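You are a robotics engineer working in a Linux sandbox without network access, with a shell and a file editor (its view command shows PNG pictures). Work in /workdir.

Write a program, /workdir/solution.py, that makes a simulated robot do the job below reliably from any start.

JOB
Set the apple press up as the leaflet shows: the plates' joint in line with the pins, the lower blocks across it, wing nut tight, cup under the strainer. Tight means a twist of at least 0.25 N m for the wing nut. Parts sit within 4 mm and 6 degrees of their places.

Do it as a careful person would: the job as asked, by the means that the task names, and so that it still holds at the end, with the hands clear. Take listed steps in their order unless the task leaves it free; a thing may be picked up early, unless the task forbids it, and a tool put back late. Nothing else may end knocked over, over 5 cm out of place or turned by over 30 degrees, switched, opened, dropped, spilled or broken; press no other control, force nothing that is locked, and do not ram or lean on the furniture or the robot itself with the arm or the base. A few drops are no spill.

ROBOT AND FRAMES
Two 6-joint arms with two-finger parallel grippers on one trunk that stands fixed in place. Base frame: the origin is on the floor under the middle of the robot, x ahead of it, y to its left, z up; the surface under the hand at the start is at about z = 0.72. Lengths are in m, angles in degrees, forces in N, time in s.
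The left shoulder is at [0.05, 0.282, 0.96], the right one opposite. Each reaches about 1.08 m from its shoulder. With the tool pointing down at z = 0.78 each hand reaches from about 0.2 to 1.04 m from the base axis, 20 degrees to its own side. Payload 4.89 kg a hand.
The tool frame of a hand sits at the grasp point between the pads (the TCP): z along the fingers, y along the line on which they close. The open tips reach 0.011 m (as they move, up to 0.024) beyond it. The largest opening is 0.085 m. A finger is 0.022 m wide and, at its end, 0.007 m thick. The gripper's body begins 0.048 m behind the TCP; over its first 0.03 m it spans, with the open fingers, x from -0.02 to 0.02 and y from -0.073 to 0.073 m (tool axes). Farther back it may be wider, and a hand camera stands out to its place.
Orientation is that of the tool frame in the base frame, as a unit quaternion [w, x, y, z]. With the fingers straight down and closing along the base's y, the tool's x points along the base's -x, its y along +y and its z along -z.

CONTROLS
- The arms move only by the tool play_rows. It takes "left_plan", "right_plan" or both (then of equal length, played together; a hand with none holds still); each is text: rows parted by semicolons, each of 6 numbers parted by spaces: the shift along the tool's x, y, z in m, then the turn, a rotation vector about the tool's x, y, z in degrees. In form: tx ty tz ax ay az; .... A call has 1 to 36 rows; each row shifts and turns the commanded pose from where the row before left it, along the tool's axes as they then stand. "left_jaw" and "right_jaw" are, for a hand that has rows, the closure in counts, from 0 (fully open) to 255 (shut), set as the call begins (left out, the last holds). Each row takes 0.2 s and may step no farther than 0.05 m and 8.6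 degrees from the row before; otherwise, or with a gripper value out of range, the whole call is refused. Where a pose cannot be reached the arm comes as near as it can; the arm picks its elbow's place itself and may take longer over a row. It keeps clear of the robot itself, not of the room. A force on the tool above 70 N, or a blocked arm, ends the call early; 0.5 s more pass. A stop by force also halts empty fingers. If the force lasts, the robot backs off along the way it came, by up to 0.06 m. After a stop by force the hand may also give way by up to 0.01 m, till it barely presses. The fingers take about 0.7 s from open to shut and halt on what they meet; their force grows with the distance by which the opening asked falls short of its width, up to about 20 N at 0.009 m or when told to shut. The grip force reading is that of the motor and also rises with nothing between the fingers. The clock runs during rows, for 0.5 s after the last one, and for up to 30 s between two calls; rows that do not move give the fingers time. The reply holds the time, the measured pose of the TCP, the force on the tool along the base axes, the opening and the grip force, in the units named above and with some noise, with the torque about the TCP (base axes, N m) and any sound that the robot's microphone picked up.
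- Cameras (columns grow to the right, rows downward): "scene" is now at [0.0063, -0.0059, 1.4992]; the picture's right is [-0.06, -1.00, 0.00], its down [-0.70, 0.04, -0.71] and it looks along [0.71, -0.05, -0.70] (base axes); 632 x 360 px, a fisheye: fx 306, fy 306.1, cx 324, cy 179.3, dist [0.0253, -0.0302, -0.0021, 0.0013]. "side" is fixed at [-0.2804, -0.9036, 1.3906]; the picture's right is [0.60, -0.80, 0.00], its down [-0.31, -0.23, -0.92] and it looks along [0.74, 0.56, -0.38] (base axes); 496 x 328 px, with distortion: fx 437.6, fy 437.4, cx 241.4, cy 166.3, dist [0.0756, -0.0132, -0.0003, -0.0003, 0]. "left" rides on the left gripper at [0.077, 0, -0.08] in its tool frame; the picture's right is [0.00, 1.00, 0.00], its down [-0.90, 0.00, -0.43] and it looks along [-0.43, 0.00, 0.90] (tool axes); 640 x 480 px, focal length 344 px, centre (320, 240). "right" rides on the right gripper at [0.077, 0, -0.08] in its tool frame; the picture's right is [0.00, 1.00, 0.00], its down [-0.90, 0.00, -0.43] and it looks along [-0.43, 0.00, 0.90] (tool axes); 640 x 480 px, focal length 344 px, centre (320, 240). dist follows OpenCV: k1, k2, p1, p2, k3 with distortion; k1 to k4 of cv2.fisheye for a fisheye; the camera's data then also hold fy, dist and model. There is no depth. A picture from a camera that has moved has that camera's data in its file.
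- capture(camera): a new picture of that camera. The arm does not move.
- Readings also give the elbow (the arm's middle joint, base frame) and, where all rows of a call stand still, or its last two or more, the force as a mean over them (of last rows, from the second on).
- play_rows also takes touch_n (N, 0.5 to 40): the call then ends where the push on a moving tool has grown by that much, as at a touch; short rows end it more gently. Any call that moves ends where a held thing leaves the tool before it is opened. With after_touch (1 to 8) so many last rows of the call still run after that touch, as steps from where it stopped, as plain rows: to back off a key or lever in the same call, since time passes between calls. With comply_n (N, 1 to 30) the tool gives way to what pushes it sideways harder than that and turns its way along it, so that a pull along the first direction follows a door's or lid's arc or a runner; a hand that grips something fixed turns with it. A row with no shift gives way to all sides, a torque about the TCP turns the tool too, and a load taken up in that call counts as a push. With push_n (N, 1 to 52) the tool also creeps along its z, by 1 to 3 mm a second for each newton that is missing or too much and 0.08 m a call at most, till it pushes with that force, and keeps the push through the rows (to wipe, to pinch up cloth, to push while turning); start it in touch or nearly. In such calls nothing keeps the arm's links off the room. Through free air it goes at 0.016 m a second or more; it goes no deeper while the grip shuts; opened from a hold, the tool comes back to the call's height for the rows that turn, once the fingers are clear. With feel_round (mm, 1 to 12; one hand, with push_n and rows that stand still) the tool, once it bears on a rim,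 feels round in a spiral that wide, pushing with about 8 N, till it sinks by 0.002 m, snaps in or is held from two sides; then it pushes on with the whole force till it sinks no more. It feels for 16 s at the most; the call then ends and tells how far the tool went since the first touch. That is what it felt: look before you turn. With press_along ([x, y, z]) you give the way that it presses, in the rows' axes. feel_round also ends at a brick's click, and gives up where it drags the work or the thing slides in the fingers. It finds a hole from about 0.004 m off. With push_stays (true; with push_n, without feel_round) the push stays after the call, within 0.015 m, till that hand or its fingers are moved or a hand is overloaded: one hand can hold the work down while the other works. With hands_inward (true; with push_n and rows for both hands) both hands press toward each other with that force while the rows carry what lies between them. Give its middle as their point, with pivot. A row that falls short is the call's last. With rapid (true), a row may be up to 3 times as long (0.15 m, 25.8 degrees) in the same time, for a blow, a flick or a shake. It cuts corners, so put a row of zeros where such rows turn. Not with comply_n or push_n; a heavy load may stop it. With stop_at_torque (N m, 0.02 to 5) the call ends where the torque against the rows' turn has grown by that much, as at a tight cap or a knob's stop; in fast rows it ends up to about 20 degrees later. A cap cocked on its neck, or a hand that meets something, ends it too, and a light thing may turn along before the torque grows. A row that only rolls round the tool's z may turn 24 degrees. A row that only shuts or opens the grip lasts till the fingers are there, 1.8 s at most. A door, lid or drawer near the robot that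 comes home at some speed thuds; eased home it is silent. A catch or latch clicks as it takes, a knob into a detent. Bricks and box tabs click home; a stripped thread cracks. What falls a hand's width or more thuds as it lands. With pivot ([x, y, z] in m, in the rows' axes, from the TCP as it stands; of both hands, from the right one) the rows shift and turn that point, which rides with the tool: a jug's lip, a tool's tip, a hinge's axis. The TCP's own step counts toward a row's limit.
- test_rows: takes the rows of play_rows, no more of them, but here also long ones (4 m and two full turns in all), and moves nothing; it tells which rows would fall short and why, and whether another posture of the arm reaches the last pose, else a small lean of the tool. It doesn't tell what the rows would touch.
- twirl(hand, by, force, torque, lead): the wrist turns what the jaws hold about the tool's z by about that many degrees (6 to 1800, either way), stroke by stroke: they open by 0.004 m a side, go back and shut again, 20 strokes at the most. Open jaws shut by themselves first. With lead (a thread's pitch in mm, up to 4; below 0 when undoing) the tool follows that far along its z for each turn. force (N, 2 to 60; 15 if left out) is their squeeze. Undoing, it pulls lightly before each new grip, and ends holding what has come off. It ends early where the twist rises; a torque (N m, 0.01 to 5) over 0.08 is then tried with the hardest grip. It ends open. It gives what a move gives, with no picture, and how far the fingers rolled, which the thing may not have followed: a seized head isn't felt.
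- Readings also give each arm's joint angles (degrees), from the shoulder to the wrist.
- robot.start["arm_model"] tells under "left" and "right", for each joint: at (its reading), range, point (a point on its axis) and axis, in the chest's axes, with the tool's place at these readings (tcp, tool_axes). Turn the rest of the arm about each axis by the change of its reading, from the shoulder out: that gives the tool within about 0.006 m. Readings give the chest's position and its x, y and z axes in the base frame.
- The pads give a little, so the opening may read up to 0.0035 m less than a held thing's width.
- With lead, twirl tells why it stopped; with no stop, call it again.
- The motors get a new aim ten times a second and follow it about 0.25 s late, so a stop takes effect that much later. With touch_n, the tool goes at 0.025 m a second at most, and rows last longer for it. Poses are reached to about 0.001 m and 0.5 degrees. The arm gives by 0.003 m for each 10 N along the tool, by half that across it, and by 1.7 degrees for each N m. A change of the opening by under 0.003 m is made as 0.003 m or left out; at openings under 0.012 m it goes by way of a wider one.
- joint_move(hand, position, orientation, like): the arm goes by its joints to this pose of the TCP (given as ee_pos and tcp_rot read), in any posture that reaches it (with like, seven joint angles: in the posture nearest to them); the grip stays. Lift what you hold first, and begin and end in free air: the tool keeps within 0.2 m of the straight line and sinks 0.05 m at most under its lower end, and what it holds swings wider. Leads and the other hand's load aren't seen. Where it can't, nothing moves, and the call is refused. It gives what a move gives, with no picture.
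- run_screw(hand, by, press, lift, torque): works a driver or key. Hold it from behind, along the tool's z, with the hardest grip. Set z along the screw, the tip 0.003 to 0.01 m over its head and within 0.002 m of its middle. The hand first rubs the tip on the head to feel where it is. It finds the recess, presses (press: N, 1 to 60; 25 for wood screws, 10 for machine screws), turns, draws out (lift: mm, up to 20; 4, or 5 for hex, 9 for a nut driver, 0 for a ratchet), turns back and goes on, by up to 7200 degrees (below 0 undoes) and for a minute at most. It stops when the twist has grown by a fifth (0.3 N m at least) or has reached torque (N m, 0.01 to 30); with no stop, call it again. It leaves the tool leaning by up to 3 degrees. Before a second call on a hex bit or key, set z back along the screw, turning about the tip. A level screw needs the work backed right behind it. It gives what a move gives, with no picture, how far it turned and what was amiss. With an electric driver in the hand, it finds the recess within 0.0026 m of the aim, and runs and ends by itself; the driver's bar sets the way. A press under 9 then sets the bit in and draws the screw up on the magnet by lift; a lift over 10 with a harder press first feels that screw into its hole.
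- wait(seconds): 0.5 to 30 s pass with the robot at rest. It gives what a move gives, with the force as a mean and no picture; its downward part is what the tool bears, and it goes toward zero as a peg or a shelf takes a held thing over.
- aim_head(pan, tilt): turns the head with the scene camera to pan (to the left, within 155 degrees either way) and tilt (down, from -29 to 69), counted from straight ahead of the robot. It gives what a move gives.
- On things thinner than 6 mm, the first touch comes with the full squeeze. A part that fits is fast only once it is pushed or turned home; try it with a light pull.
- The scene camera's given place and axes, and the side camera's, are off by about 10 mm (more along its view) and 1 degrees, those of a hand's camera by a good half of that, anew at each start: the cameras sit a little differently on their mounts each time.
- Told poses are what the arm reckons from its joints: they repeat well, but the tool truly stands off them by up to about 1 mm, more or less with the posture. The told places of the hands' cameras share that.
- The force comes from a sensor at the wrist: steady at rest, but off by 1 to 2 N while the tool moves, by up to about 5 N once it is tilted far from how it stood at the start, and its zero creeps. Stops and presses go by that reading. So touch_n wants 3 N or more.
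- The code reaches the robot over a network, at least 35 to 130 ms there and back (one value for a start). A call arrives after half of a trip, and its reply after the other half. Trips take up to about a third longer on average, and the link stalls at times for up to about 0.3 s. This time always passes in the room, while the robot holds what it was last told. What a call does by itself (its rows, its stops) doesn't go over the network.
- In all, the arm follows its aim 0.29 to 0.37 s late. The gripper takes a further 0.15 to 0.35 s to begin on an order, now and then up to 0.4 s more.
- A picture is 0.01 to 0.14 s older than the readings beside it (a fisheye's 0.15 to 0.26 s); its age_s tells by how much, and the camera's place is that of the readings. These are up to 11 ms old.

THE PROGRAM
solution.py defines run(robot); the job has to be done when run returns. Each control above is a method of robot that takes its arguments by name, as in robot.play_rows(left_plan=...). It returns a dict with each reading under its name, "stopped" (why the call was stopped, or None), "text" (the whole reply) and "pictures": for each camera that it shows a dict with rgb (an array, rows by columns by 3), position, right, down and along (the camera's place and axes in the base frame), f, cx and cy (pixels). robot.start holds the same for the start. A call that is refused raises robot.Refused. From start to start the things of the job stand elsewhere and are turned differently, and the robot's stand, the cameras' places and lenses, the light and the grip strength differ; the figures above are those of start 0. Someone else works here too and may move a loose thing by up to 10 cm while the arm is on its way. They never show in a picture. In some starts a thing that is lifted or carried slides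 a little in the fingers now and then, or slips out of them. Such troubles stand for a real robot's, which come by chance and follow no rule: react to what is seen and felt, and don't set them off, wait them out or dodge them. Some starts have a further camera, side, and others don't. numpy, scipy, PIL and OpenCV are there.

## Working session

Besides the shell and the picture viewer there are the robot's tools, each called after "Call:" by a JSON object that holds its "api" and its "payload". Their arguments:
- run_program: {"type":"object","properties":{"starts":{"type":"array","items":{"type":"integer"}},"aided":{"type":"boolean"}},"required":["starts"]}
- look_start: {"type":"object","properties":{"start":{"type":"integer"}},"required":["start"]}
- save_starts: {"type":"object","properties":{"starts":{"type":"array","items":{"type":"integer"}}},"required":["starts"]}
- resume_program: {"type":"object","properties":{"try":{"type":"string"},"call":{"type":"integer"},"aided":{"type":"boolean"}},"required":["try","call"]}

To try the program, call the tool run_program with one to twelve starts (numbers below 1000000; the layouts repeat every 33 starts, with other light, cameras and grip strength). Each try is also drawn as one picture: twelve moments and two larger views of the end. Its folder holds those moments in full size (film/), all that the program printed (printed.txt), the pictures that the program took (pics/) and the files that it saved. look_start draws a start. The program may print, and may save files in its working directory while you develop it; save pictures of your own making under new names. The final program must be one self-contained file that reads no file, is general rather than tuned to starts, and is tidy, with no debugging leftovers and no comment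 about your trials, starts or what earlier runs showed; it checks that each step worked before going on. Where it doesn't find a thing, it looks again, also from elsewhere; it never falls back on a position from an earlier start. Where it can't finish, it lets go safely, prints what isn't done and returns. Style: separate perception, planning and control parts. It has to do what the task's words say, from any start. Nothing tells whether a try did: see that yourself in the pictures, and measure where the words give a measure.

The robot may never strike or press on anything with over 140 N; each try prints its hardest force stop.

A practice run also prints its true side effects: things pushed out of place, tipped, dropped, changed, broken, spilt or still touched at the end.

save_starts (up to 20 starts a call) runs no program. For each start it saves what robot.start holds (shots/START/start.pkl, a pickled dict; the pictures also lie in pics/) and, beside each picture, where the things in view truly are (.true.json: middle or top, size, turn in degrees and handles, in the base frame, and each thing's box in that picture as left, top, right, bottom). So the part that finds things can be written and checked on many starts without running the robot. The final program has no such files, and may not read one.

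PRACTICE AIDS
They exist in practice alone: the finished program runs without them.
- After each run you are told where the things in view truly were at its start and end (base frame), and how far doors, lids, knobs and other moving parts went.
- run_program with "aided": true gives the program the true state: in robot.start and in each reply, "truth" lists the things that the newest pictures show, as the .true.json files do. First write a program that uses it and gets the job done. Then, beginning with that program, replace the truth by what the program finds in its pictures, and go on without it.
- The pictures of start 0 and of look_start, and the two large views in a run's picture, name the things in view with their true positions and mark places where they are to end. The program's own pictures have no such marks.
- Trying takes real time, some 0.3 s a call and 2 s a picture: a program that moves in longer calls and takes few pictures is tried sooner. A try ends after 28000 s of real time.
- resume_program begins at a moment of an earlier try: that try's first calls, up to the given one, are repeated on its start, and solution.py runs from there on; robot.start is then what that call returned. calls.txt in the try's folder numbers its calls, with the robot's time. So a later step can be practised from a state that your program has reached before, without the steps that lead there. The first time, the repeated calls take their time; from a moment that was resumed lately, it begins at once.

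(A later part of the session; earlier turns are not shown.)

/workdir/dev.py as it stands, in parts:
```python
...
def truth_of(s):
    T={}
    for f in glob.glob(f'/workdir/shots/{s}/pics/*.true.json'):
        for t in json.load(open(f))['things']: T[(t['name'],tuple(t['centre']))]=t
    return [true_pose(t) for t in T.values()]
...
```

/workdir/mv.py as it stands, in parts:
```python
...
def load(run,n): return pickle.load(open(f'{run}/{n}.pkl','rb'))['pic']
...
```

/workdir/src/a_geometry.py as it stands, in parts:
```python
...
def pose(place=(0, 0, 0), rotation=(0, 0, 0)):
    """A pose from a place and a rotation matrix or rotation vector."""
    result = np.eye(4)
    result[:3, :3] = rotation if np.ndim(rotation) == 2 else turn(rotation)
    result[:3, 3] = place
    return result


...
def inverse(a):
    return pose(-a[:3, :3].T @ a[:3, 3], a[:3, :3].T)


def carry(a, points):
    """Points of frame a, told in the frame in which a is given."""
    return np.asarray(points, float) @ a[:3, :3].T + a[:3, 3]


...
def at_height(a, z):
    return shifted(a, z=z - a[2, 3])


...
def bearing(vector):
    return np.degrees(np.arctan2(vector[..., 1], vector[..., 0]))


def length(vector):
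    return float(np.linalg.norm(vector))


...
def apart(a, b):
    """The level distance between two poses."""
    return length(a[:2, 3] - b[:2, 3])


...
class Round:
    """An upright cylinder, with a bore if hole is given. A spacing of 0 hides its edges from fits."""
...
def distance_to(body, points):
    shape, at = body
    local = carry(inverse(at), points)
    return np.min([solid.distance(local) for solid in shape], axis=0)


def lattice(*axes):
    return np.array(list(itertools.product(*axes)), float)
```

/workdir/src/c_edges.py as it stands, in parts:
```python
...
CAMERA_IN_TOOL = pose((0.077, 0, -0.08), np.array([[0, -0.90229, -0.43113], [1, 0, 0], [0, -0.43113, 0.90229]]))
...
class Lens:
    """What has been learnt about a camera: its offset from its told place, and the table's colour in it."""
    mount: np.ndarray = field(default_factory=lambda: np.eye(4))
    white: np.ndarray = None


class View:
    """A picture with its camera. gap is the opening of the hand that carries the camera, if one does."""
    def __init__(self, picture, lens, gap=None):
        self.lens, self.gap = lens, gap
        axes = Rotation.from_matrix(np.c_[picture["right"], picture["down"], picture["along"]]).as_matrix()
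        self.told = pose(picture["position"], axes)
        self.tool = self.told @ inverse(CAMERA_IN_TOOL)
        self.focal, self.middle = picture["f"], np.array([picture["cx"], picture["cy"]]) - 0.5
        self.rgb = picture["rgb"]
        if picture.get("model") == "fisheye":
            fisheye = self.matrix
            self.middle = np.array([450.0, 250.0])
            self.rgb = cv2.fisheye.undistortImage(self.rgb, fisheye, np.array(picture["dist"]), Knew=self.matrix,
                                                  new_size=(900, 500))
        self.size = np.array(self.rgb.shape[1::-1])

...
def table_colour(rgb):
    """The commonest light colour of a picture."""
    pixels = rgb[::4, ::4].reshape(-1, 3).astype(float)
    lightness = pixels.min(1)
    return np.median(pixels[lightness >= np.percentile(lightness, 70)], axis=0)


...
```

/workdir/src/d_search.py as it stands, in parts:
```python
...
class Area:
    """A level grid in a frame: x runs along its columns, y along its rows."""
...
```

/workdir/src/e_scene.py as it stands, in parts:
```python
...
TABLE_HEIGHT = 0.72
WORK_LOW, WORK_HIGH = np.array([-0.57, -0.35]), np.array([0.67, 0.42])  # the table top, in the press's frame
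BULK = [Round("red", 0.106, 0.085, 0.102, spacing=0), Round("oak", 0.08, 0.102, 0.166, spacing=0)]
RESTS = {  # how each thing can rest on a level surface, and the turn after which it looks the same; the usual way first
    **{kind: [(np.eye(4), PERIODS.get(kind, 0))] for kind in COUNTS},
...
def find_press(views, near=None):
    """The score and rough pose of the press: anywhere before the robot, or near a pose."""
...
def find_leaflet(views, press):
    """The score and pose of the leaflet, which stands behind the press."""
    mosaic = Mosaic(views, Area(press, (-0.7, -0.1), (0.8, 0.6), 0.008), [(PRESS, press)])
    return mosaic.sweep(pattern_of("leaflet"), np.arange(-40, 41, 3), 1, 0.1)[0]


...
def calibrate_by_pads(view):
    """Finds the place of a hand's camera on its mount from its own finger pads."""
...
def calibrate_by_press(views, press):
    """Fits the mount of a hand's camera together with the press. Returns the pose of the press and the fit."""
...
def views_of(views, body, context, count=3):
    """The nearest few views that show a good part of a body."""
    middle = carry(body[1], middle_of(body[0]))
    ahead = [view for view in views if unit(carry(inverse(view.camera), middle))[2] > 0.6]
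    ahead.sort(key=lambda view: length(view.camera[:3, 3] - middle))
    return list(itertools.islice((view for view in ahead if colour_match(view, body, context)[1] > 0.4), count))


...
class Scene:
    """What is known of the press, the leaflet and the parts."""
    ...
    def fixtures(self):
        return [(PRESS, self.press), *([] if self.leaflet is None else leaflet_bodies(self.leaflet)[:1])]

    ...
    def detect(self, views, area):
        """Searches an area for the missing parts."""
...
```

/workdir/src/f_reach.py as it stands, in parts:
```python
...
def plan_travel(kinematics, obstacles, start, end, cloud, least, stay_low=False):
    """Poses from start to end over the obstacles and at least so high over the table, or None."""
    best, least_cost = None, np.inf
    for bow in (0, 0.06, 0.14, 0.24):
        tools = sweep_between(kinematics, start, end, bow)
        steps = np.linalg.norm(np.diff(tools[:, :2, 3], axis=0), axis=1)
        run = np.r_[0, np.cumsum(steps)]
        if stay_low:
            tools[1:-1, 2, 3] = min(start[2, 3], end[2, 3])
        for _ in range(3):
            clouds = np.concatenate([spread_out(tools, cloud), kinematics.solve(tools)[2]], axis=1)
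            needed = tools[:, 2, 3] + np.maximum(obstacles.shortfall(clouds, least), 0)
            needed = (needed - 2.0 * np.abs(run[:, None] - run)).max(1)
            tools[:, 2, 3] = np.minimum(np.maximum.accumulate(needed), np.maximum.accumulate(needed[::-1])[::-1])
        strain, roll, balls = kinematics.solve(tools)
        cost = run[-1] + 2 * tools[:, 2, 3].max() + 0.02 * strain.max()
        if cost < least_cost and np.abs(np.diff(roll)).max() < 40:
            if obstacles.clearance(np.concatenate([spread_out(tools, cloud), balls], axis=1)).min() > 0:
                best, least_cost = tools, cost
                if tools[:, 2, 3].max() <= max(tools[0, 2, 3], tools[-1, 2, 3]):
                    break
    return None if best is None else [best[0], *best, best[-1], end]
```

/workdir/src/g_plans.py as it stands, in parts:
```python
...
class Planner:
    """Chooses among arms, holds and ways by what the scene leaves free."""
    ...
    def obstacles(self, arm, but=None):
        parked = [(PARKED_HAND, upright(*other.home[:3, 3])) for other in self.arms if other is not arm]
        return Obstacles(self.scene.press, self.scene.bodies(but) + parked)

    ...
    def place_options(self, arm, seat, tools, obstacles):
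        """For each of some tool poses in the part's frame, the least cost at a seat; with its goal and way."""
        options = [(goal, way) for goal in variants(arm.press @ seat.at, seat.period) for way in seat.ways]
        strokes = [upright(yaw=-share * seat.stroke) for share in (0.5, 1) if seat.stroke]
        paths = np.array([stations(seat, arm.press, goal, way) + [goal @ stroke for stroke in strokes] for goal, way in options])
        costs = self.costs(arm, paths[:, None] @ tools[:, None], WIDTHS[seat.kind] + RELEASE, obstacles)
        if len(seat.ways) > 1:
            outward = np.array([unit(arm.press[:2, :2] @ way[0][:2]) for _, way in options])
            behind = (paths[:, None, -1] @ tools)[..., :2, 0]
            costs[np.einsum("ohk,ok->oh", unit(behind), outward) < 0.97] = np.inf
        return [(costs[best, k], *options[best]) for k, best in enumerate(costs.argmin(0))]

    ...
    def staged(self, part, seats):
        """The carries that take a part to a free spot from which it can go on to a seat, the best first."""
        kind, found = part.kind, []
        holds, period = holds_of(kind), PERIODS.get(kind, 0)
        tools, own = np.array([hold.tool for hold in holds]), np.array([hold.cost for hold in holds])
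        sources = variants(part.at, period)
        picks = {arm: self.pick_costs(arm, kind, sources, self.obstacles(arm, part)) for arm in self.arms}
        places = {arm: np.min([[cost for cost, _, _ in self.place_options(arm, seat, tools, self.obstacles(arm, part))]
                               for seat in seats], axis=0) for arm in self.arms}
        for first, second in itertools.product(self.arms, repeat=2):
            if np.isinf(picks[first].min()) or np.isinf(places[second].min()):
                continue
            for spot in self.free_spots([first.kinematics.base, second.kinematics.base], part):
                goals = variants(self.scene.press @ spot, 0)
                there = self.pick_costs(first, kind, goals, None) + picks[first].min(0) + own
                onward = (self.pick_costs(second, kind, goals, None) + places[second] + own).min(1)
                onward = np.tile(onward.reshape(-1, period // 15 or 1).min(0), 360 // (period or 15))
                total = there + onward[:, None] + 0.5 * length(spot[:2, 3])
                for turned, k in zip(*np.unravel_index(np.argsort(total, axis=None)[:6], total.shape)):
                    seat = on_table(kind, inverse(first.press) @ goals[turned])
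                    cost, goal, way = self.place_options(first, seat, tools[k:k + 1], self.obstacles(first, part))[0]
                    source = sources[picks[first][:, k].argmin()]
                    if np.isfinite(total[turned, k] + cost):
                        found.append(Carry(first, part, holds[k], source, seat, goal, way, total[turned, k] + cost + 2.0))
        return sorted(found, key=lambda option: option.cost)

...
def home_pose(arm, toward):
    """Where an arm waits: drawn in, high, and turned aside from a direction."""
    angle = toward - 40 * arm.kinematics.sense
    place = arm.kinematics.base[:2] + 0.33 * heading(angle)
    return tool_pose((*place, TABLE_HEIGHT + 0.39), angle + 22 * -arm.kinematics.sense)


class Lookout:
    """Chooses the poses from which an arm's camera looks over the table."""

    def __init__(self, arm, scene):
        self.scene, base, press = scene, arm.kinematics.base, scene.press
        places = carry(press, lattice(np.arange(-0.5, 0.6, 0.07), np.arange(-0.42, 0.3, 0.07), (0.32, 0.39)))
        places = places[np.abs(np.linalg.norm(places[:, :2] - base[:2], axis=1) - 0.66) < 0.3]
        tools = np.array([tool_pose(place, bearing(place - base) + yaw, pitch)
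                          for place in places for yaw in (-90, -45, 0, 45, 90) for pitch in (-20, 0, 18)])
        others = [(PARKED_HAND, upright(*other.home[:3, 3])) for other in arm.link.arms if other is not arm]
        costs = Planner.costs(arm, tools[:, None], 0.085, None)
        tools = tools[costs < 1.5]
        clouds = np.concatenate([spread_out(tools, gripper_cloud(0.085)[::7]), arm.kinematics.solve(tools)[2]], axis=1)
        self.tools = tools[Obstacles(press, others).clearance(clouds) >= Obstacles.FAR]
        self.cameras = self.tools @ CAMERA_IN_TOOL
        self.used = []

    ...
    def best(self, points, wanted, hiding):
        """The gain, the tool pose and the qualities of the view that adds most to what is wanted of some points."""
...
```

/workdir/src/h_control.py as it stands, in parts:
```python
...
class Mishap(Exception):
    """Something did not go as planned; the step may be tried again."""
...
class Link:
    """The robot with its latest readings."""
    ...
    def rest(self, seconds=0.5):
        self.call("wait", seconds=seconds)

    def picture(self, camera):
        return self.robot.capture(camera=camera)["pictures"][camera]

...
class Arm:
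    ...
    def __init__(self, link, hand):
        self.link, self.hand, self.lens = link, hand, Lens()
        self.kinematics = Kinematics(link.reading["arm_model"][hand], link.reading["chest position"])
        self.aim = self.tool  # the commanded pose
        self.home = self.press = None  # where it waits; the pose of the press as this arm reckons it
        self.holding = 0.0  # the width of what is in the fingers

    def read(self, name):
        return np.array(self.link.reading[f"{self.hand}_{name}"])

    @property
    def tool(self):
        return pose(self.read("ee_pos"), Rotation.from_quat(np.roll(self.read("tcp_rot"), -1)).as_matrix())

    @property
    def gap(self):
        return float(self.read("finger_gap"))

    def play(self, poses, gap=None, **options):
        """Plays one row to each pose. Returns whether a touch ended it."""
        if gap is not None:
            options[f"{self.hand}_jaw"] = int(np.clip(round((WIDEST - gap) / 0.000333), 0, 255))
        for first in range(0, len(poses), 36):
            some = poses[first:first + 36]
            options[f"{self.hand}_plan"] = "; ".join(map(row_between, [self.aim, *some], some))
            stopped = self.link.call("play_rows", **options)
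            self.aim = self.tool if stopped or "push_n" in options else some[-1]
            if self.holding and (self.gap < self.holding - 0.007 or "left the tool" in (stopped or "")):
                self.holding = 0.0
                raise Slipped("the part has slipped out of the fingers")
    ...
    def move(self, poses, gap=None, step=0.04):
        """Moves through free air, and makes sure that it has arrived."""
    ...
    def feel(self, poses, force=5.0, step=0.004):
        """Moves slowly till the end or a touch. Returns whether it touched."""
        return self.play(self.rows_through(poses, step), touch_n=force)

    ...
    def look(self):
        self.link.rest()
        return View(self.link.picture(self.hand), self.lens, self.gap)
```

View /workdir/start0/pics/000_scene.png

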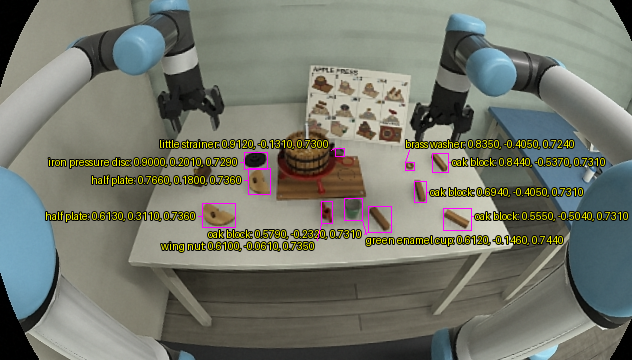

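View /workdir/runs/018_start1/film.png

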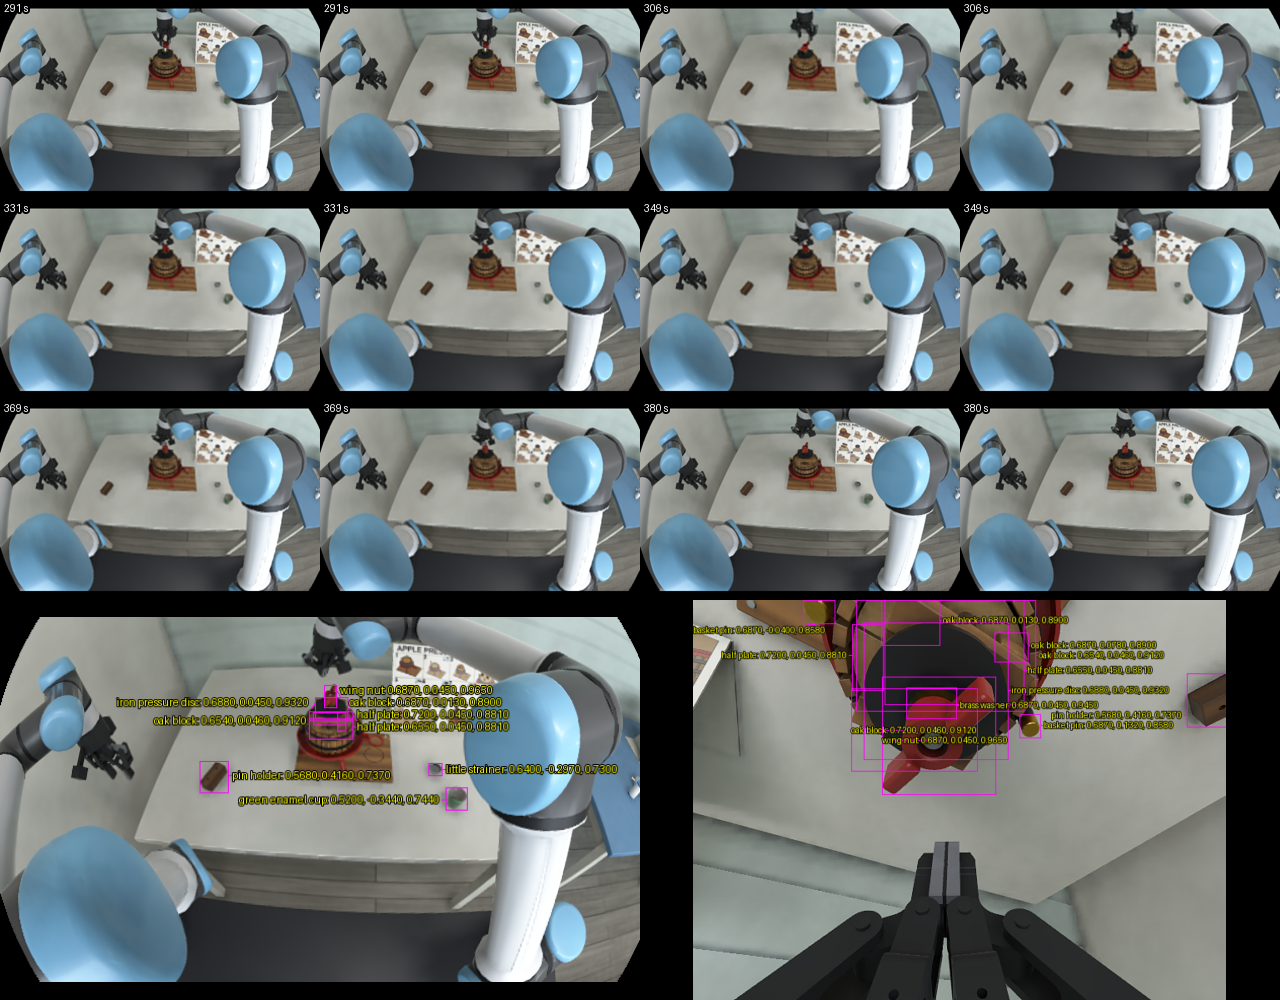

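```bash
cd /workdir && df -h . | tail -1; du -sh runs; ls runs/018_start1 runs/018_start1/pics | head -50; cat runs/018_start1/pics/*right.json | head -c 700; echo; head -c 1500 runs/018_start1/calls.txt; python - <<'E'
from dev import *
d=pickle.load(open('/workdir/shots/0/start.pkl','rb'))
print([k for k in d]); print({k:(v if k!='rgb' else v.shape) for k,v in d['pictures']['right'].items()})
R=pickle.load(open('tmp/rough.pkl','rb'))
P={}
for s in range(33):
    for k,T in truth_of(s):
        P.setdefault(k,[]).append((inverse(R[s][0])@T)[:2,3])
for k in P: print(k,len(P[k]),np.min(P[k],0).round(2),np.max(P[k],0).round(2))
E
```

```text
/dev/vda        252G  1.8G   80G   3% /
273M	runs
runs/018_start1:
a.pkl
b.pkl
c0.pkl
c1.pkl
c2.pkl
c3.pkl
c4.pkl
c5.pkl
calls.txt
d.pkl
film
film.png
pics
printed.txt
solution.py

runs/018_start1/pics:
221_right.json
221_right.png
229_right.json
229_right.png
232_right.json
232_right.png
234_right.json
234_right.png
237_right.json
237_right.png
239_right.json
239_right.png
241_right.json
241_right.png
244_right.json
244_right.png
250_right.json
250_right.png
253_right.json
253_right.png
{"position": [0.6214, 0.084, 1.0713], "right": [0.5068, 0.862, -0.0017], "down": [0.7787, -0.457, 0.4299], "along": [0.3698, -0.2193, -0.9029], "f": 343.8, "cx": 320.0, "cy": 240.0, "age_s": 0.128}{"position": [0.6098, 0.0215, 1.052], "right": [-0.4966, 0.868, 0.0047], "down": [0.6143, 0.3476, 0.7083], "along": [0.6131, 0.3546, -0.7059], "f": 343.8, "cx": 320.0, "cy": 240.0, "age_s": 0.107}{"position": [0.6098, 0.0218, 1.0503], "right": [-0.4965, 0.868, 0.0048], "down": [0.6141, 0.3474, 0.7087], "along": [0.6135, 0.3547, -0.7055], "f": 343.8, "cx": 320.0, "cy": 240.0, "age_s": 0.106}{"position": [0.6101, 0.0217, 1.0483], "right": [-0.4964, 0.8681, 0.0043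], "down": [0.614, 0.3475, 0.7087], "a
1 2.5 s play_rows
2 4.1 s play_rows
3 5.8 s play_rows
4 6.7 s play_rows
5 7.5 s play_rows
6 8.8 s play_rows
7 10.7 s play_rows
8 12.2 s play_rows
9 13.9 s play_rows
10 16.8 s play_rows
11 17.9 s play_rows
12 18.8 s play_rows
13 19.6 s play_rows
14 23.7 s play_rows
15 25.4 s play_rows
16 26.7 s play_rows
17 27.8 s play_rows
18 31.6 s play_rows
19 34.1 s play_rows
20 35.0 s play_rows
21 35.9 s play_rows
22 37.2 s play_rows
23 39.0 s play_rows
24 40.5 s play_rows
25 42.2 s play_rows
26 44.7 s play_rows
27 45.8 s play_rows
28 46.7 s play_rows
29 47.6 s play_rows
30 51.6 s play_rows
31 53.3 s play_rows
32 54.6 s play_rows
33 55.6 s play_rows
34 57.1 s play_rows
35 59.0 s play_rows
36 59.9 s play_rows
37 60.7 s play_rows
38 62.0 s play_rows
39 63.9 s play_rows
40 65.4 s play_rows
41 67.3 s play_rows
42 70.2 s play_rows
43 71.5 s play_rows
44 72.6 s play_rows
45 73.4 s play_rows
46 76.2 s play_rows
47 77.9 s play_rows
48 79.2 s play_rows
49 80.3 s play_rows
50 83.4 s play_rows
51 85.3 s play_rows
52 86.2 s play_rows
53 87.1 s play_rows
54 88.4 s play_rows
55 90.3 s play_rows
56 91.8 s play_rows
57 93.7 s play_rows
58 96.8 s play_rows
59 98.0 s play_rows
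60 98.9 s play_rows
61 99.8 s play_rows
62 102.7 s play_rows
63 104.5 s play_rows
64 105.8 s play_rows
65 106.9 s play_rows
66 110.4 s play_rows
67 112.5 s play_rows
68 114.3 s play_rows
69 115.2 s play_rows
70 116.1 s play_rows
71 117.4 s play_rows
72 119.1 s play_rows
73 120.6 s play_rows
74 122.5 s play_rows
75 125.7 s play_rows
7['stopped', 'text', 'time_s', 'left_ee_pos', 'left_tcp_rot', 'left_force', 'left_wrist_torque', 'left_finger_gap', 'left_grip_force', 'left_joint angles', 'left_elbow', 'right_ee_pos', 'right_tcp_rot', 'right_force', 'right_wrist_torque', 'right_finger_gap', 'right_grip_force', 'right_joint angles', 'right_elbow', 'chest position', 'chest axes', 'head pan, tilt', 'pictures', 'arm_model']
{'position': array([ 0.4482, -0.3113,  1.1726]), 'right': array([0.0009, 1.    , 0.0012]), 'down': array([ 0.9023, -0.0013,  0.4311]), 'along': array([ 0.4311,  0.0007, -0.9023]), 'f': 343.8, 'cx': 320.0, 'cy': 240.0, 'age_s': 0.108, 'rgb': (480, 640, 3)}
pin 62 [-0.43 -0.21] [-0.19  0.1 ]
plate 66 [-0.45 -0.27] [0.03 0.25]
block 132 [ 0.06 -0.31] [0.63 0.18]
disc 33 [-0.49 -0.23] [-0.04  0.26]
washer 33 [-0.01 -0.24] [0.57 0.19]
strainer 33 [ 0.13 -0.24] [0.6  0.18]
cup 33 [ 0.05 -0.24] [0.51 0.21]
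nut 33 [-0.06 -0.21] [0.58 0.18]
leaflet 1 [0.41 0.25] [0.41 0.25]
holder 15 [-0.38 -0.17] [-0.22  0.02]
```

```bash
cd /workdir && cat runs/018_start1/printed.txt | head -40; python - <<'E'
import re
p='/workdir/src/c_edges.py'; s=open(p).read()
s=s.replace('''    """What has been learnt about a camera: its offset from its told place, and the table's colour in it."""
    mount: np.ndarray = field(default_factory=lambda: np.eye(4))
    white: np.ndarray = None
''','''    """What has been learnt about a camera."""
    mount: np.ndarray = field(default_factory=lambda: np.eye(4))  # its offset from its told place
    drift: np.ndarray = field(default_factory=lambda: np.eye(4))  # takes its arm's reckoning to that of the other arm
    white: np.ndarray = None  # the table's colour in its pictures
''')
s=s.replace('''        self.told = pose(picture["position"], axes)
        self.tool = self.told @ inverse(CAMERA_IN_TOOL)
''','''        self.given = pose(picture["position"], axes)
''')
s=s.replace('''    @property
    def camera(self):
        return self.told @ self.lens.mount
''','''    @property
    def told(self):
        return self.lens.drift @ self.given

    @property
    def tool(self):
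        return self.told @ inverse(CAMERA_IN_TOOL)

    @property
    def camera(self):
        return self.told @ self.lens.mount
''')
open(p,'w').write(s)
p='/workdir/src/g_plans.py'; s=open(p).read()
s=s.replace('arm.press','self.scene.press').replace('first.press','self.scene.press')
open(p,'w').write(s)
p='/workdir/src/h_control.py'; s=open(p).read()
s=s.replace('''        self.home = self.press = None  # where it waits; the pose of the press as this arm reckons it
''','''        self.home = None  # where it waits
''')
s=s.replace('''        return pose(self.read("ee_pos"), Rotation.from_quat(np.roll(self.read("tcp_rot"), -1)).as_matrix())
''','''        rotation = Rotation.from_quat(np.roll(self.read("tcp_rot"), -1)).as_matrix()
        return self.lens.drift @ pose(self.read("ee_pos"), rotation)
''')
open(p,'w').write(s)
E
grep -n "press" src/g_plans.py | head -50
```

```text
start [0.687, 0.0448, 0.9923] F [0.17, -2.02, -2.71] [0.3, -2.9, -2.6] T 0.0 
pull before [0.6867, 0.0453, 0.9942] F [2.09, -1.19, -3.02] [1.4, -0.4, -1.7] T 0.0 
press [0.6871, 0.0454, 0.9924] F [0.63, -2.52, -0.28] [0.7, -2.5, -0.2] T 0.0 
turn [0.6872, 0.045, 0.992] F None [3.5, -2.3, -0.1] T 0.06 
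pull [0.6871, 0.045, 0.992] F [3.77, -1.91, -5.59] [3.9, -2.0, -5.6] T 0.04 
back [0.6871, 0.045, 0.992] F [3.46, -2.2, -2.17] [3.3, -2.1, -2.3] T 0.04 
[([0.687, 0.045, 0.976], -30.0, 0)]
down [0.6956, 0.0704, 1.0056] F [0.36, -0.47, -0.84] [0.4, -0.3, -0.6] T 0.01 
0 [([0.687, 0.045, 0.975], 33.0, 0)]
1 [([0.687, 0.045, 0.973], 33.0, 0)]
2 [([0.687, 0.045, 0.971], 32.0, 0)]
3 [([0.687, 0.045, 0.969], 34.0, 0)]
4 [([0.687, 0.045, 0.967], 33.0, 0)]
5 [([0.687, 0.045, 0.965], 34.0, 0)]
stop [0.7038, 0.0634, 0.994] F None [0.3, -0.8, -0.9] T 0.01 stopped in row 2 (right hand): the force on the tool changed
-2117.524247504644 [([0.687, 0.045, 0.965], -2.0, 0)]
-2122.524247504644 (np.float64(-0.014), 0.4)
-2127.524247504644 (np.float64(0.103), 5.5)
-2132.524247504644 (np.float64(0.243), 11.3)
-2137.524247504644 (np.float64(0.347), 13.6)
-2142.524247504644 (np.float64(0.475), 18.5)
[([0.687, 0.045, 0.965], -15.0, 0)]
[([0.687, 0.045, 0.965], -15.0, 0)]
14:    """Where a part is to go. Each way is a list of offsets that lead to it, all in the press's frame."""
45:    [Seat("the pressure disc", "disc", upright(z=0.203), over_screw(0.203))],
91:def stations(seat, press, goal, way):
93:    return [shifted(goal, *(press[:3, :3] @ offset)) for offset in [*way, (0, 0, seat.slack)]]
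117:        return Obstacles(self.scene.press, self.scene.bodies(but) + parked)
121:        floor = self.scene.press[2, 3]
159:        options = [(goal, way) for goal in variants(self.scene.press @ seat.at, seat.period) for way in seat.ways]
161:        paths = np.array([stations(seat, self.scene.press, goal, way) + [goal @ stroke for stroke in strokes] for goal, way in options])
164:            outward = np.array([unit(self.scene.press[:2, :2] @ way[0][:2]) for _, way in options])
190:        entry = stations(option.seat, self.scene.press, option.goal, option.way)[0] @ option.hold.tool
195:        """Places on the table with room all round, in the press's frame; those that suit some points best first."""
196:        press = self.scene.press
198:        points = carry(press, spots)
222:                goals = variants(self.scene.press @ spot, 0)
228:                    seat = on_table(kind, inverse(self.scene.press) @ goals[turned])
251:        centre, out = self.scene.press[:2, 3], bearing(self.scene.press[:2, 3] - arm.kinematics.base[:2])
253:        tips = [(*(centre + CRANK_RADIUS * heading(a)), self.scene.press[2, 3] + z)
274:        self.scene, base, press = scene, arm.kinematics.base, scene.press
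275:        places = carry(press, lattice(np.arange(-0.5, 0.6, 0.07), np.arange(-0.42, 0.3, 0.07), (0.32, 0.39)))
283:        self.tools = tools[Obstacles(press, others).clearance(clouds) >= Obstacles.FAR]
```

```bash
cd /workdir && cat > src/i_scout.py <<'E'
# =============================================================================
# Control: moving about and looking
# =============================================================================

HEAD_POSES = [(0, 45), (35, 45), (-35, 45), (0, 30), (70, 45), (-70, 45)]
PRESS_MARKS = np.array([(0, 0, 0.25), (LUG_OFFSET + 0.008, 0, 0.16), (-LUG_OFFSET - 0.008, 0, 0.16), (RING_OFFSET, 0, 0.085),
                        (0, 0.07, 0.17), (0, -0.07, 0.17), (0.19, 0.1, 0.015), (0.19, -0.1, 0.015), (-0.1, -0.1, 0.015)])


class Scout:
    """Moves the arms about the scene, one at a time, and keeps the scene up to date through their cameras."""

    def __init__(self, link):
        self.link, self.arms = link, link.arms
        self.scene = Scene(self.spot_press())
        self.planner = Planner(self.scene, self.arms)
        for arm in self.arms:
            arm.home = home_pose(arm, bearing(self.scene.press[:2, 3]))
        self.lookouts = {arm: Lookout(arm, self.scene, self.arms) for arm in self.arms}

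    def spot_press(self):
        score, press = find_press([View(self.link.reading["pictures"]["scene"], self.link.head)])
        for pan, tilt in HEAD_POSES:
            if score > PRESS_SCORE:
                break
            self.link.call("aim_head", pan=pan, tilt=tilt)
            self.link.rest()
            score, press = find_press([self.link.overview()])
        if score <= PRESS_SCORE:
            raise Mishap("the press was not found")
        return press

    def go(self, arm, target, gap=WIDEST):
        """Brings an empty hand to a pose, after sending the other one home."""
        for other in self.arms:
            if other is not arm:
                self.park(other)
        self.travel(arm, target, gap)

    def park(self, arm):
        if length(arm.aim[:3, 3] - arm.home[:3, 3]) > 0.01:
            self.travel(arm, arm.home, WIDEST)

    def travel(self, arm, target, gap):
        path = self.planner.travel(arm, arm.aim, target, gap)
        if path is None:
            above = at_height(arm.aim, max(arm.aim[2, 3], TABLE_HEIGHT + 0.33))
            legs = [self.planner.travel(arm, above, arm.home, gap), self.planner.travel(arm, arm.home, target, gap)]
            if any(leg is None for leg in legs):
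                raise Mishap(f"the {arm.hand} arm has no way there")
            arm.feel([above], 8, 0.01)
            path = legs[0] + legs[1]
        arm.move(path, gap)

    def survey(self, arm, points, wanted, limit):
        """Takes views until some points have been shown as well as wanted. Lessens wanted by what was seen."""
        views, enough = [], 0.04 * wanted.sum()
        while len(views) < limit and wanted.sum() > enough:
            gain, tool, quality = self.lookouts[arm].best(points, wanted, self.scene.fixtures())
            if gain < 0.06:
                break
            self.lookouts[arm].used.append(tool)
            self.go(arm, tool)
            views.append(arm.look())
            wanted -= np.minimum(quality, wanted)
        return views

    def nearest(self, points):
        """For each point, the index of the arm that is nearer to it."""
        return np.argmin([np.linalg.norm(points - arm.kinematics.base, axis=-1) for arm in self.arms], axis=0)

    def table_points(self, spacing):
        press = self.scene.press
        points = carry(press, lattice(*(np.arange(low + 0.04, high, spacing) for low, high in zip(WORK_LOW, WORK_HIGH)), [0.015]))
        return points[np.min([distance_to(body, points) for body in self.scene.fixtures()], axis=0) > 0.02]

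    def take_stock(self):
        """Looks over the table with both hands, calibrates their cameras, and finds the press and the parts."""
        scene = self.scene
        for arm in self.arms:
            self.park(arm)
        overview = self.link.overview()
        score, leaflet = find_leaflet([overview], scene.press)
        scene.leaflet = leaflet if score > LEAFLET_SCORE else None
        points, views, measured = self.table_points(0.04), [], False
        for index in np.argsort([apart(arm.home, scene.press) for arm in self.arms])[::-1]:
            arm = self.arms[index]
            own = self.survey(arm, points, 1.4 * (self.nearest(points) == index), 6)
            own += self.survey(arm, carry(scene.press, PRESS_MARKS), np.full(len(PRESS_MARKS), 9.0), 3)
            press = self.calibrate(arm, own)
            if measured:
                arm.lens.drift = scene.press @ inverse(press)
                arm.aim = arm.lens.drift @ arm.aim
            else:
                scene.press, measured = press, True
            views += own
        scene.leaflet = max((score, leaflet), find_leaflet(views, scene.press), key=lambda found: found[0] * 1.0)[1]
        scene.detect(views, Area(scene.press, WORK_LOW, WORK_HIGH, 0.002))
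        return views

    def calibrate(self, arm, views):
        """Calibrates an arm's camera from some of its views. Returns the pose of the press as that arm reckons it."""
        arm.lens.white = np.median([table_colour(view.rgb) for view in views], axis=0)
        calibrate_by_pads(views[0])
        _, press = find_press(views, self.scene.press)
        showing = views_of(views, (FRAME, press), [], 6)
        press, fit = calibrate_by_press(showing, press)
        print(arm.hand, len(views), len(showing), fit.support, fit.values.round(2))
        return press
E
cat > src/j_job.py <<'E'
def run(robot):
    scout = Scout(Link(robot))
    scout.take_stock()
E
python - <<'E'
p='/workdir/src/g_plans.py'; s=open(p).read()
s=s.replace('''    def __init__(self, arm, scene):
        self.scene, base, press = scene, arm.kinematics.base, scene.press''','''    def __init__(self, arm, scene, arms):
        base, press = arm.kinematics.base, scene.press''').replace('for other in arm.link.arms if other is not arm]','for other in arms if other is not arm]')
open(p,'w').write(s)
p='/workdir/src/e_scene.py'; s=open(p).read()
s=s.replace('''BULK = [Round("red", 0.106, 0.085, 0.102, spacing=0), Round("oak", 0.08, 0.102, 0.166, spacing=0)]
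''','''PRESS_SCORE, LEAFLET_SCORE = 0.38, 0.36  # the least scores at which they count as found
''')
open(p,'w').write(s)
p='/workdir/src/f_reach.py'; s=open(p).read()
s=s.replace('return None if best is None else [best[0], *best, best[-1], end]','return None if best is None else [best[0], best[0], *best[1:-1:1 if stay_low else 2], best[-1], best[-1], end]')
open(p,'w').write(s)
E
cat > build.py <<'E'
"""python build.py [final] : concatenates src into solution.py, with the recorder unless final"""
import glob,sys
src='\n\n'.join(open(f).read().rstrip('\n')+'\n' for f in sorted(glob.glob('/workdir/src/*.py')))
if 'final' not in sys.argv: src+='\n\n'+open('/workdir/recorder.py').read()
open('/workdir/solution.py','w').write(src)
compile(src,'solution.py','exec'); print(len(src.splitlines()),'lines')
E
cat > recorder.py <<'E'
# ---- development recorder ----
import pickle as _pickle, time as _time, traceback as _tb
class _Recorder:
    def __init__(s, robot):
        s.robot, s.start, s.Refused, s.log, s.truth = robot, robot.start, robot.Refused, [], None
        s.keep('start', {}, robot.start)
    def keep(s, name, args, reply):
        r = dict(reply)
        r['pictures'] = {c: {**p, 'rgb': cv2.imencode('.png', p['rgb'], [cv2.IMWRITE_PNG_COMPRESSION, 1])[1]} for c, p in (reply.get('pictures') or {}).items()}
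        s.log.append((name, args, r))
    def __getattr__(s, name):
        def call(**args):
            try:
                reply = getattr(s.robot, name)(**args)
            except s.Refused as e:
                s.log.append((name, args, {'refused': str(e)})); raise
            s.keep(name, args, reply)
            return reply
        return call
_run = run
def run(robot):
    import builtins
    rec = _Recorder(robot); t0 = _time.time()
    def say(*a): builtins.print(f'[{len(rec.log)-1}]', *a)
    globals()['print'] = say
    try:
        _run(rec)
    except Exception:
        builtins.print(_tb.format_exc()[-1500:])
    finally:
        _pickle.dump(rec.log, open('log.pkl', 'wb'))
        say('wall', round(_time.time() - t0), 'cpu', round(_time.process_time()))
E
cat >> dev.py <<'E'
class Diverged(BaseException): pass
def load_log(run):
    d=glob.glob(f'/workdir/runs/{run}*')[0]
    return pickle.load(open(d+'/log.pkl','rb'))
def thaw(r):
    r=dict(r); r['pictures']={c:{**p,'rgb':cv2.imdecode(p['rgb'],1)} for c,p in r['pictures'].items()}; return r
class Replay:
    class Refused(Exception): pass
    def __init__(s,run,until=None):
        s.log=load_log(run); s.i=0; s.start=thaw(s.log[0][2]); s.until=until or len(s.log)
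    def __getattr__(s,name):
        def call(**a):
            s.i+=1
            if s.i>=s.until: raise Diverged('end')
            n,args,r=s.log[s.i]
            if n!=name: raise Diverged(f'{s.i}: {name} instead of {n}')
            if 'refused' in r: raise s.Refused(r['refused'])
            return thaw(r)
        return call
def log_views(log,lenses=None):
    """(index, view, truth) of all hand pictures"""
    lenses=lenses or {h:Lens() for h in ('left','right','scene')}; last=log[0][2]; out=[]
    for i,(n,a,r) in enumerate(log):
        if n=='capture':
            h=a['camera']; v=View(thaw(r)['pictures'][h],lenses[h],last.get(h+'_finger_gap')); v.hand=h; v.index=i; v.truth=r.get('truth'); out.append(v)
        elif 'refused' not in r: last=r
    return out,lenses
class Fake:
    """a robot without a world, to try plans"""
    class Refused(Exception): pass
    def __init__(s,st):
        s.start=pickle.load(open(f'/workdir/shots/{st}/start.pkl','rb')); s.r=dict(s.start); s.rows=0; s.calls=0
    def play_rows(s,**a):
        s.r=dict(s.r); s.calls+=1
        for h in ('left','right'):
            if h+'_plan' in a:
                T=pose(s.r[h+'_ee_pos'],Rotation.from_quat(np.roll(s.r[h+'_tcp_rot'],-1)).as_matrix())
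                for row in a[h+'_plan'].split(';'):
                    v=np.array(row.split(),float); assert length(v[:3])<=.05 and length(v[3:])<=8.6; T=T@pose(v[:3],v[3:]); s.rows+=1
                s.r[h+'_ee_pos']=T[:3,3]; s.r[h+'_tcp_rot']=np.roll(Rotation.from_matrix(T[:3,:3]).as_quat(),1)
                if h+'_jaw' in a: s.r[h+'_finger_gap']=.085-a[h+'_jaw']*.000333
        return s.r
    def wait(s,**a): return s.r
    def capture(s,camera): return s.start
E
cat > tmp/s1.py <<'E'
import sys; sys.path.insert(0,'/workdir')
from dev import *
import dev
R=pickle.load(open('/workdir/tmp/rough.pkl','rb'))
for st in map(int,sys.argv[1:]):
    t=time.time(); rob=Fake(st); link=Link(rob)
    Scout.spot_press=lambda self:R[st][0]
    sc=Scout(link); sc.scene.leaflet=R[st][1]; t1=time.time()
    for a in sc.arms: sc.park(a)
    pts=sc.table_points(.04); out=[]
    for i,a in enumerate(sc.arms):
        w=1.4*(sc.nearest(pts)==i); n=(w>0).sum()
        v=sc.survey(a,pts,w,6); w2=np.full(len(PRESS_MARKS),9.)
        v2=sc.survey(a,carry(sc.scene.press,PRESS_MARKS),w2,3)
        out+=[len(sc.lookouts[a].tools),len(v),'unseen',int((w>1.0).sum()),int(n),len(v2),(9-w2).mean().round(1),'|']
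    print(st,*out,rob.rows,round(t1-t,1),round(time.time()-t1,1))
E
python tmp/s1.py 0 1 5 22 26
```

```text
0 2119 5 unseen 0 246 3 3.0 | 2279 5 unseen 5 213 3 2.9 | 417 0.2 3.5
1 2655 5 unseen 0 261 3 3.0 | 2531 6 unseen 11 193 3 3.0 | 491 0.2 3.7
5 1600 6 unseen 0 222 3 2.6 | 2048 6 unseen 25 240 3 2.6 | 465 0.2 3.7
22 3313 6 unseen 7 446 3 3.0 | 1083 2 unseen 0 23 3 2.0 | 463 0.2 3.3
26 1946 5 unseen 1 248 3 2.8 | 2136 6 unseen 2 204 3 2.6 | 468 0.2 3.7
```

```bash
cd /workdir && python build.py
```

```text
1687 lines
```

Call:
{"api": "run_program", "payload": {"starts": [0,22,26], "aided": true}}

```text
start 0: the program ran to its end; ended at 117 s after 50 calls; force stops 0; side effects: none; picture: runs/019_start0/film.png
truly, at the start (base frame, m): basket pin middle [0.783, 0.407, 0.757], turned -104.0 degrees; basket pin middle [0.83, 0.395, 0.757], turned -104.0 degrees; half plate middle [0.766, 0.18, 0.736], turned 20.0 degrees; half plate middle [0.613, 0.311, 0.736], turned 61.0 degrees; oak block middle [0.844, -0.537, 0.731], turned -167.0 degrees; oak block middle [0.555, -0.504, 0.731], turned 47.0 degrees; oak block middle [0.694, -0.405, 0.731], turned -3.0 degrees; oak block middle [0.579, -0.232, 0.731], turned 24.0 degrees; iron pressure disc middle [0.9, 0.201, 0.729], turned 95.0 degrees; brass washer middle [0.835, -0.405, 0.724], turned 68.0 degrees; little strainer middle [0.912, -0.131, 0.73], turned 156.0 degrees; green enamel cup middle [0.612, -0.146, 0.744], turned -67.0 degrees; wing nut middle [0.61, -0.061, 0.735], turned 19.0 degrees
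truly, at the end (base frame, m): basket pin middle [0.783, 0.407, 0.757], turned -104.0 degrees; basket pin middle [0.83, 0.395, 0.757], turned -104.0 degrees; half plate middle [0.766, 0.18, 0.736], turned 20.0 degrees; half plate middle [0.613, 0.311, 0.736], turned 61.0 degrees; oak block middle [0.844, -0.537, 0.731], turned -167.0 degrees; oak block middle [0.555, -0.504, 0.731], turned 47.0 degrees; oak block middle [0.694, -0.405, 0.731], turned -3.0 degrees; oak block middle [0.579, -0.232, 0.731], turned 24.0 degrees; iron pressure disc middle [0.9, 0.201, 0.729], turned 95.0 degrees; brass washer middle [0.835, -0.405, 0.724], turned 68.0 degrees; little strainer middle [0.912, -0.131, 0.73], turned 156.0 degrees; green enamel cup middle [0.612, -0.146, 0.744], turned -67.0 degrees; wing nut middle [0.61, -0.061, 0.735], turned 19.0 degrees; leaflet middle [1.094, -0.224, 0.853], turned -102.0 degrees
[27] right 8 6 0.607507484940039 [ 5.22  0.81 -1.37  0.31 -0.33  0.12  0.9  -1.77  0.85  0.03]
[50] left 7 5 0.7148985062385432 [-1.07  2.84 12.28 -0.04  0.07  0.05  0.85 -0.67 -2.23  0.05]
[50] wall 103 cpu 24

start 22: the program ran to its end; ended at 41 s after 17 calls; force stops 0; side effects: none; picture: runs/019_start22/film.png
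truly, at the start (base frame, m): half plate middle [0.673, 0.762, 0.736], turned 19.0 degrees; half plate middle [0.374, 0.688, 0.736], turned 98.0 degrees; oak block middle [0.982, 0.04, 0.731], turned -77.0 degrees; oak block middle [0.95, 0.369, 0.731], turned 22.0 degrees; oak block middle [0.928, 0.201, 0.731], turned -78.0 degrees; oak block middle [0.572, 0.236, 0.731], turned 55.0 degrees; iron pressure disc middle [0.454, 0.837, 0.729], turned 158.0 degrees; brass washer middle [0.752, 0.562, 0.724], turned -26.0 degrees; little strainer middle [0.687, 0.213, 0.73], turned -79.0 degrees; green enamel cup middle [0.776, 0.292, 0.744], turned 80.0 degrees; wing nut middle [0.485, 0.367, 0.735], turned 129.0 degrees
truly, at the end (base frame, m): basket pin middle [0.284, 0.78, 0.757], turned -35.0 degrees; basket pin middle [0.312, 0.819, 0.757], turned -35.0 degrees; half plate middle [0.673, 0.762, 0.736], turned 19.0 degrees; half plate middle [0.374, 0.688, 0.736], turned 98.0 degrees; oak block middle [0.982, 0.04, 0.731], turned -77.0 degrees; oak block middle [0.95, 0.369, 0.731], turned 22.0 degrees; oak block middle [0.928, 0.201, 0.731], turned -78.0 degrees; oak block middle [0.572, 0.236, 0.731], turned 55.0 degrees; iron pressure disc middle [0.454, 0.837, 0.729], turned 158.0 degrees; brass washer middle [0.752, 0.562, 0.724], turned -26.0 degrees; little strainer middle [0.687, 0.213, 0.73], turned -79.0 degrees; green enamel cup middle [0.776, 0.292, 0.744], turned 80.0 degrees; wing nut middle [0.485, 0.367, 0.735], turned 129.0 degrees; pin holder middle [0.298, 0.799, 0.737], turned 55.0 degrees
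Traceback (most recent call last):
  File "solution.py", line 1682, in run
    _run(rec)
    ~~~~^^^^^
  File "solution.py", line 1653, in run
    scout.take_stock()
    ~~~~~~~~~~~~~~~~^^
  File "solution.py", line 1628, in take_stock
    own += self.survey(arm, carry(scene.press, PRESS_MARKS), np.full(len(PRESS_MARKS), 9.0), 3)
           ~~~~~~~~~~~^^^^^^^^^^^^^^^^^^^^^^^^^^^^^^^^^^^^^^^^^^^^^^^^^^^^^^^^^^^^^^^^^^^^^^^^^
  File "solution.py", line 1602, in survey
    self.go(arm, tool)
    ~~~~~~~^^^^^^^^^^^
  File "solution.py", line 1577, in go
    self.travel(arm, target, gap)
    ~~~~~~~~~~~^^^^^^^^^^^^^^^^^^
  File "solution.py", line 1592, in travel
    arm.move(path, gap)
    ~~~~~~~~^^^^^^^^^^^
  File "solution.py", line 1507, in move
    raise Mishap(f"the {self.hand} arm fell short")
<run_path>.Mishap: the right arm fell short

[17] wall 31 cpu 3

start 26: the program ran to its end; ended at 138 s after 53 calls; force stops 0; side effects: none; picture: runs/019_start26/film.png
truly, at the start (base frame, m): basket pin middle [0.703, 0.372, 0.757], turned -82.0 degrees; basket pin middle [0.75, 0.378, 0.757], turned -82.0 degrees; half plate middle [0.916, 0.352, 0.736], turned 35.0 degrees; half plate middle [1.008, 0.148, 0.736], turned -95.0 degrees; oak block middle [0.551, -0.448, 0.731], turned -45.0 degrees; oak block middle [0.932, -0.474, 0.731], turned 82.0 degrees; oak block middle [0.646, -0.232, 0.731], turned 28.0 degrees; oak block middle [0.725, -0.439, 0.731], turned -70.0 degrees; iron pressure disc middle [0.715, 0.245, 0.729], turned -175.0 degrees; brass washer middle [0.672, -0.097, 0.724], turned 127.0 degrees; little strainer middle [0.83, -0.465, 0.73], turned -17.0 degrees; green enamel cup middle [0.926, -0.28, 0.744],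 turned -148.0 degrees; wing nut middle [0.652, 0.032, 0.735], turned -132.0 degrees; pin holder middle [0.726, 0.375, 0.737], turned 8.0 degrees
truly, at the end (base frame, m): basket pin middle [0.703, 0.372, 0.757], turned -82.0 degrees; basket pin middle [0.75, 0.378, 0.757], turned -82.0 degrees; half plate middle [0.916, 0.352, 0.736], turned 35.0 degrees; half plate middle [1.008, 0.148, 0.736], turned -95.0 degrees; oak block middle [0.551, -0.448, 0.731], turned -45.0 degrees; oak block middle [0.932, -0.474, 0.731], turned 82.0 degrees; oak block middle [0.646, -0.232, 0.731], turned 28.0 degrees; oak block middle [0.725, -0.439, 0.731], turned -70.0 degrees; iron pressure disc middle [0.715, 0.245, 0.729], turned -175.0 degrees; brass washer middle [0.672, -0.097, 0.724], turned 127.0 degrees; little strainer middle [0.83, -0.465, 0.73], turned -17.0 degrees; green enamel cup middle [0.926, -0.28, 0.744], turned -148.0 degrees; wing nut middle [0.652, 0.032, 0.735], turned -132.0 degrees
[27] left 8 6 0.6545081351023598 [ 2.03 -4.95  8.16 -0.27  0.3  -0.11  4.4  -4.07 -0.23  0.03]
[53] right 8 6 0.6766583343969014 [-2.24 -8.66  5.21 -0.3  -0.13  0.15 -1.4   0.51  1.69 -0.03]
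[53] wall 121 cpu 25
```

```bash
cd /workdir && python - <<'E'
from dev import *
L=load_log('019_start22')
for i,(n,a,r) in enumerate(L):
    if n=='play_rows': print(i,r['time_s'],r['right_ee_pos'],r['right_joint angles'],r['stopped'])
print(L[-5][2]['text'][:1500])
print(L[0][2]['arm_model']['right'])
E
```

```text
1 7.1 [0.3821, 0.0662, 1.1656] [43.2, 10.4, 0.0, 75.3, 85.7, 90.0, 43.1] None
2 12.4 [0.389, -0.4126, 1.1098] [-22.7, -26.7, 0.0, 114.9, 88.1, 90.1, -1.8] None
4 19.6 [0.7322, -0.0818, 1.1099] [16.5, 36.5, 0.0, 46.1, 82.4, 90.0, -100.1] None
7 25.3 [0.7319, -0.0817, 1.1098] [16.4, 36.3, 0.0, 46.5, 82.7, 89.8, -10.4] None
10 32.1 [0.4718, 0.3389, 1.1101] [51.7, 43.4, 0.0, 40.6, 101.7, 86.9, -9.3] None
13 36.8 [0.4117, 0.2615, 1.1102] [54.2, 42.0, 0.0, 36.2, 75.9, 94.9, -63.6] None
15 38.7 [0.4115, 0.2613, 1.1102] [54.2, 42.0, 0.0, 36.4, 76.0, 94.9, -63.7] None
17 40.6 [0.4115, 0.2613, 1.1102] [54.2, 42.0, 0.0, 36.4, 76.0, 94.9, -63.7] None
time_s: 36.8
left_ee_pos: [0.1109, 0.7461, 1.1102]
left_tcp_rot: [0.002, 0.784, -0.62, 0.0]
left_force: [0.4, -0.4, 0.3]
left_wrist_torque: [0.04, 0.05, 0.0]
left_finger_gap: 0.0852
left_grip_force: 0.1
left_joint angles: [-104.9, -26.4, 0.0, 114.7, 88.1, 90.2, -1.7]
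left_elbow: [0.1159, 0.2391, 1.341]
right_ee_pos: [0.4117, 0.2615, 1.1102]
right_tcp_rot: [0.024, 0.856, -0.515, 0.04]
right_force: [0.7, 0.5, -0.1]
right_wrist_torque: [-0.04, 0.08, -0.03]
right_finger_gap: 0.0852
right_grip_force: 0.1
right_joint angles: [54.2, 42.0, 0.0, 36.2, 75.9, 94.9, -63.6]
right_elbow: [0.2209, -0.1851, 1.2759]
right hand out of reach, approached as far as the arm can: row 13 (row 13: the arm would meet the other arm; short by 0.001 m and 3.0 degrees)
right joints allow a turn about the tool's z of: [230.0, -110.0]
chest position: [-0.0001, 0.0003, 0.9601]
chest axes: [[1.0, 0.0, -0.0001], [0.0, 1.0, -0.0001], [0.0001, 0.0001, 1.0]]
head pan, tilt: [50.1, 46.9]
{'at': [43.18, 10.39, 0.0, 75.27, 85.69, 89.97, 43.14], 'range': [[-170.0, 170.0], [-95.0, 112.0], [0.0, 0.0], [2.0, 164.0], [-66.0, 273.0], [-170.0, 170.0], [-175.0, 175.0]], 'point': [[0.06, -0.42, 0.0], [-0.0344, -0.3194, 0.0], [-0.0344, -0.3194, 0.0], [0.1111, -0.3624, 0.418], [0.3962, -0.095, 0.4477], [0.3093, -0.0024, 0.4477], [0.3822, 0.0661, 0.3477]], 'axis': [[0.0, 0.0, 1.0], [-0.6843, 0.7292, 0.0], [0.0, 0.0, 0.0], [-0.6843, 0.7292, 0.0], [0.6843, -0.7292, 0.0], [-0.7292, -0.6843, -0.0004], [0.0, 0.0007, -1.0]], 'slides': [False, False, False, False, False, False, False], 'tcp': [0.3822, 0.0662, 0.2057], 'tool_axes': [[-1.0, -0.0006, 0.0], [-0.0006, 1.0, 0.0007], [0.0, 0.0007, -1.0]]}
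```

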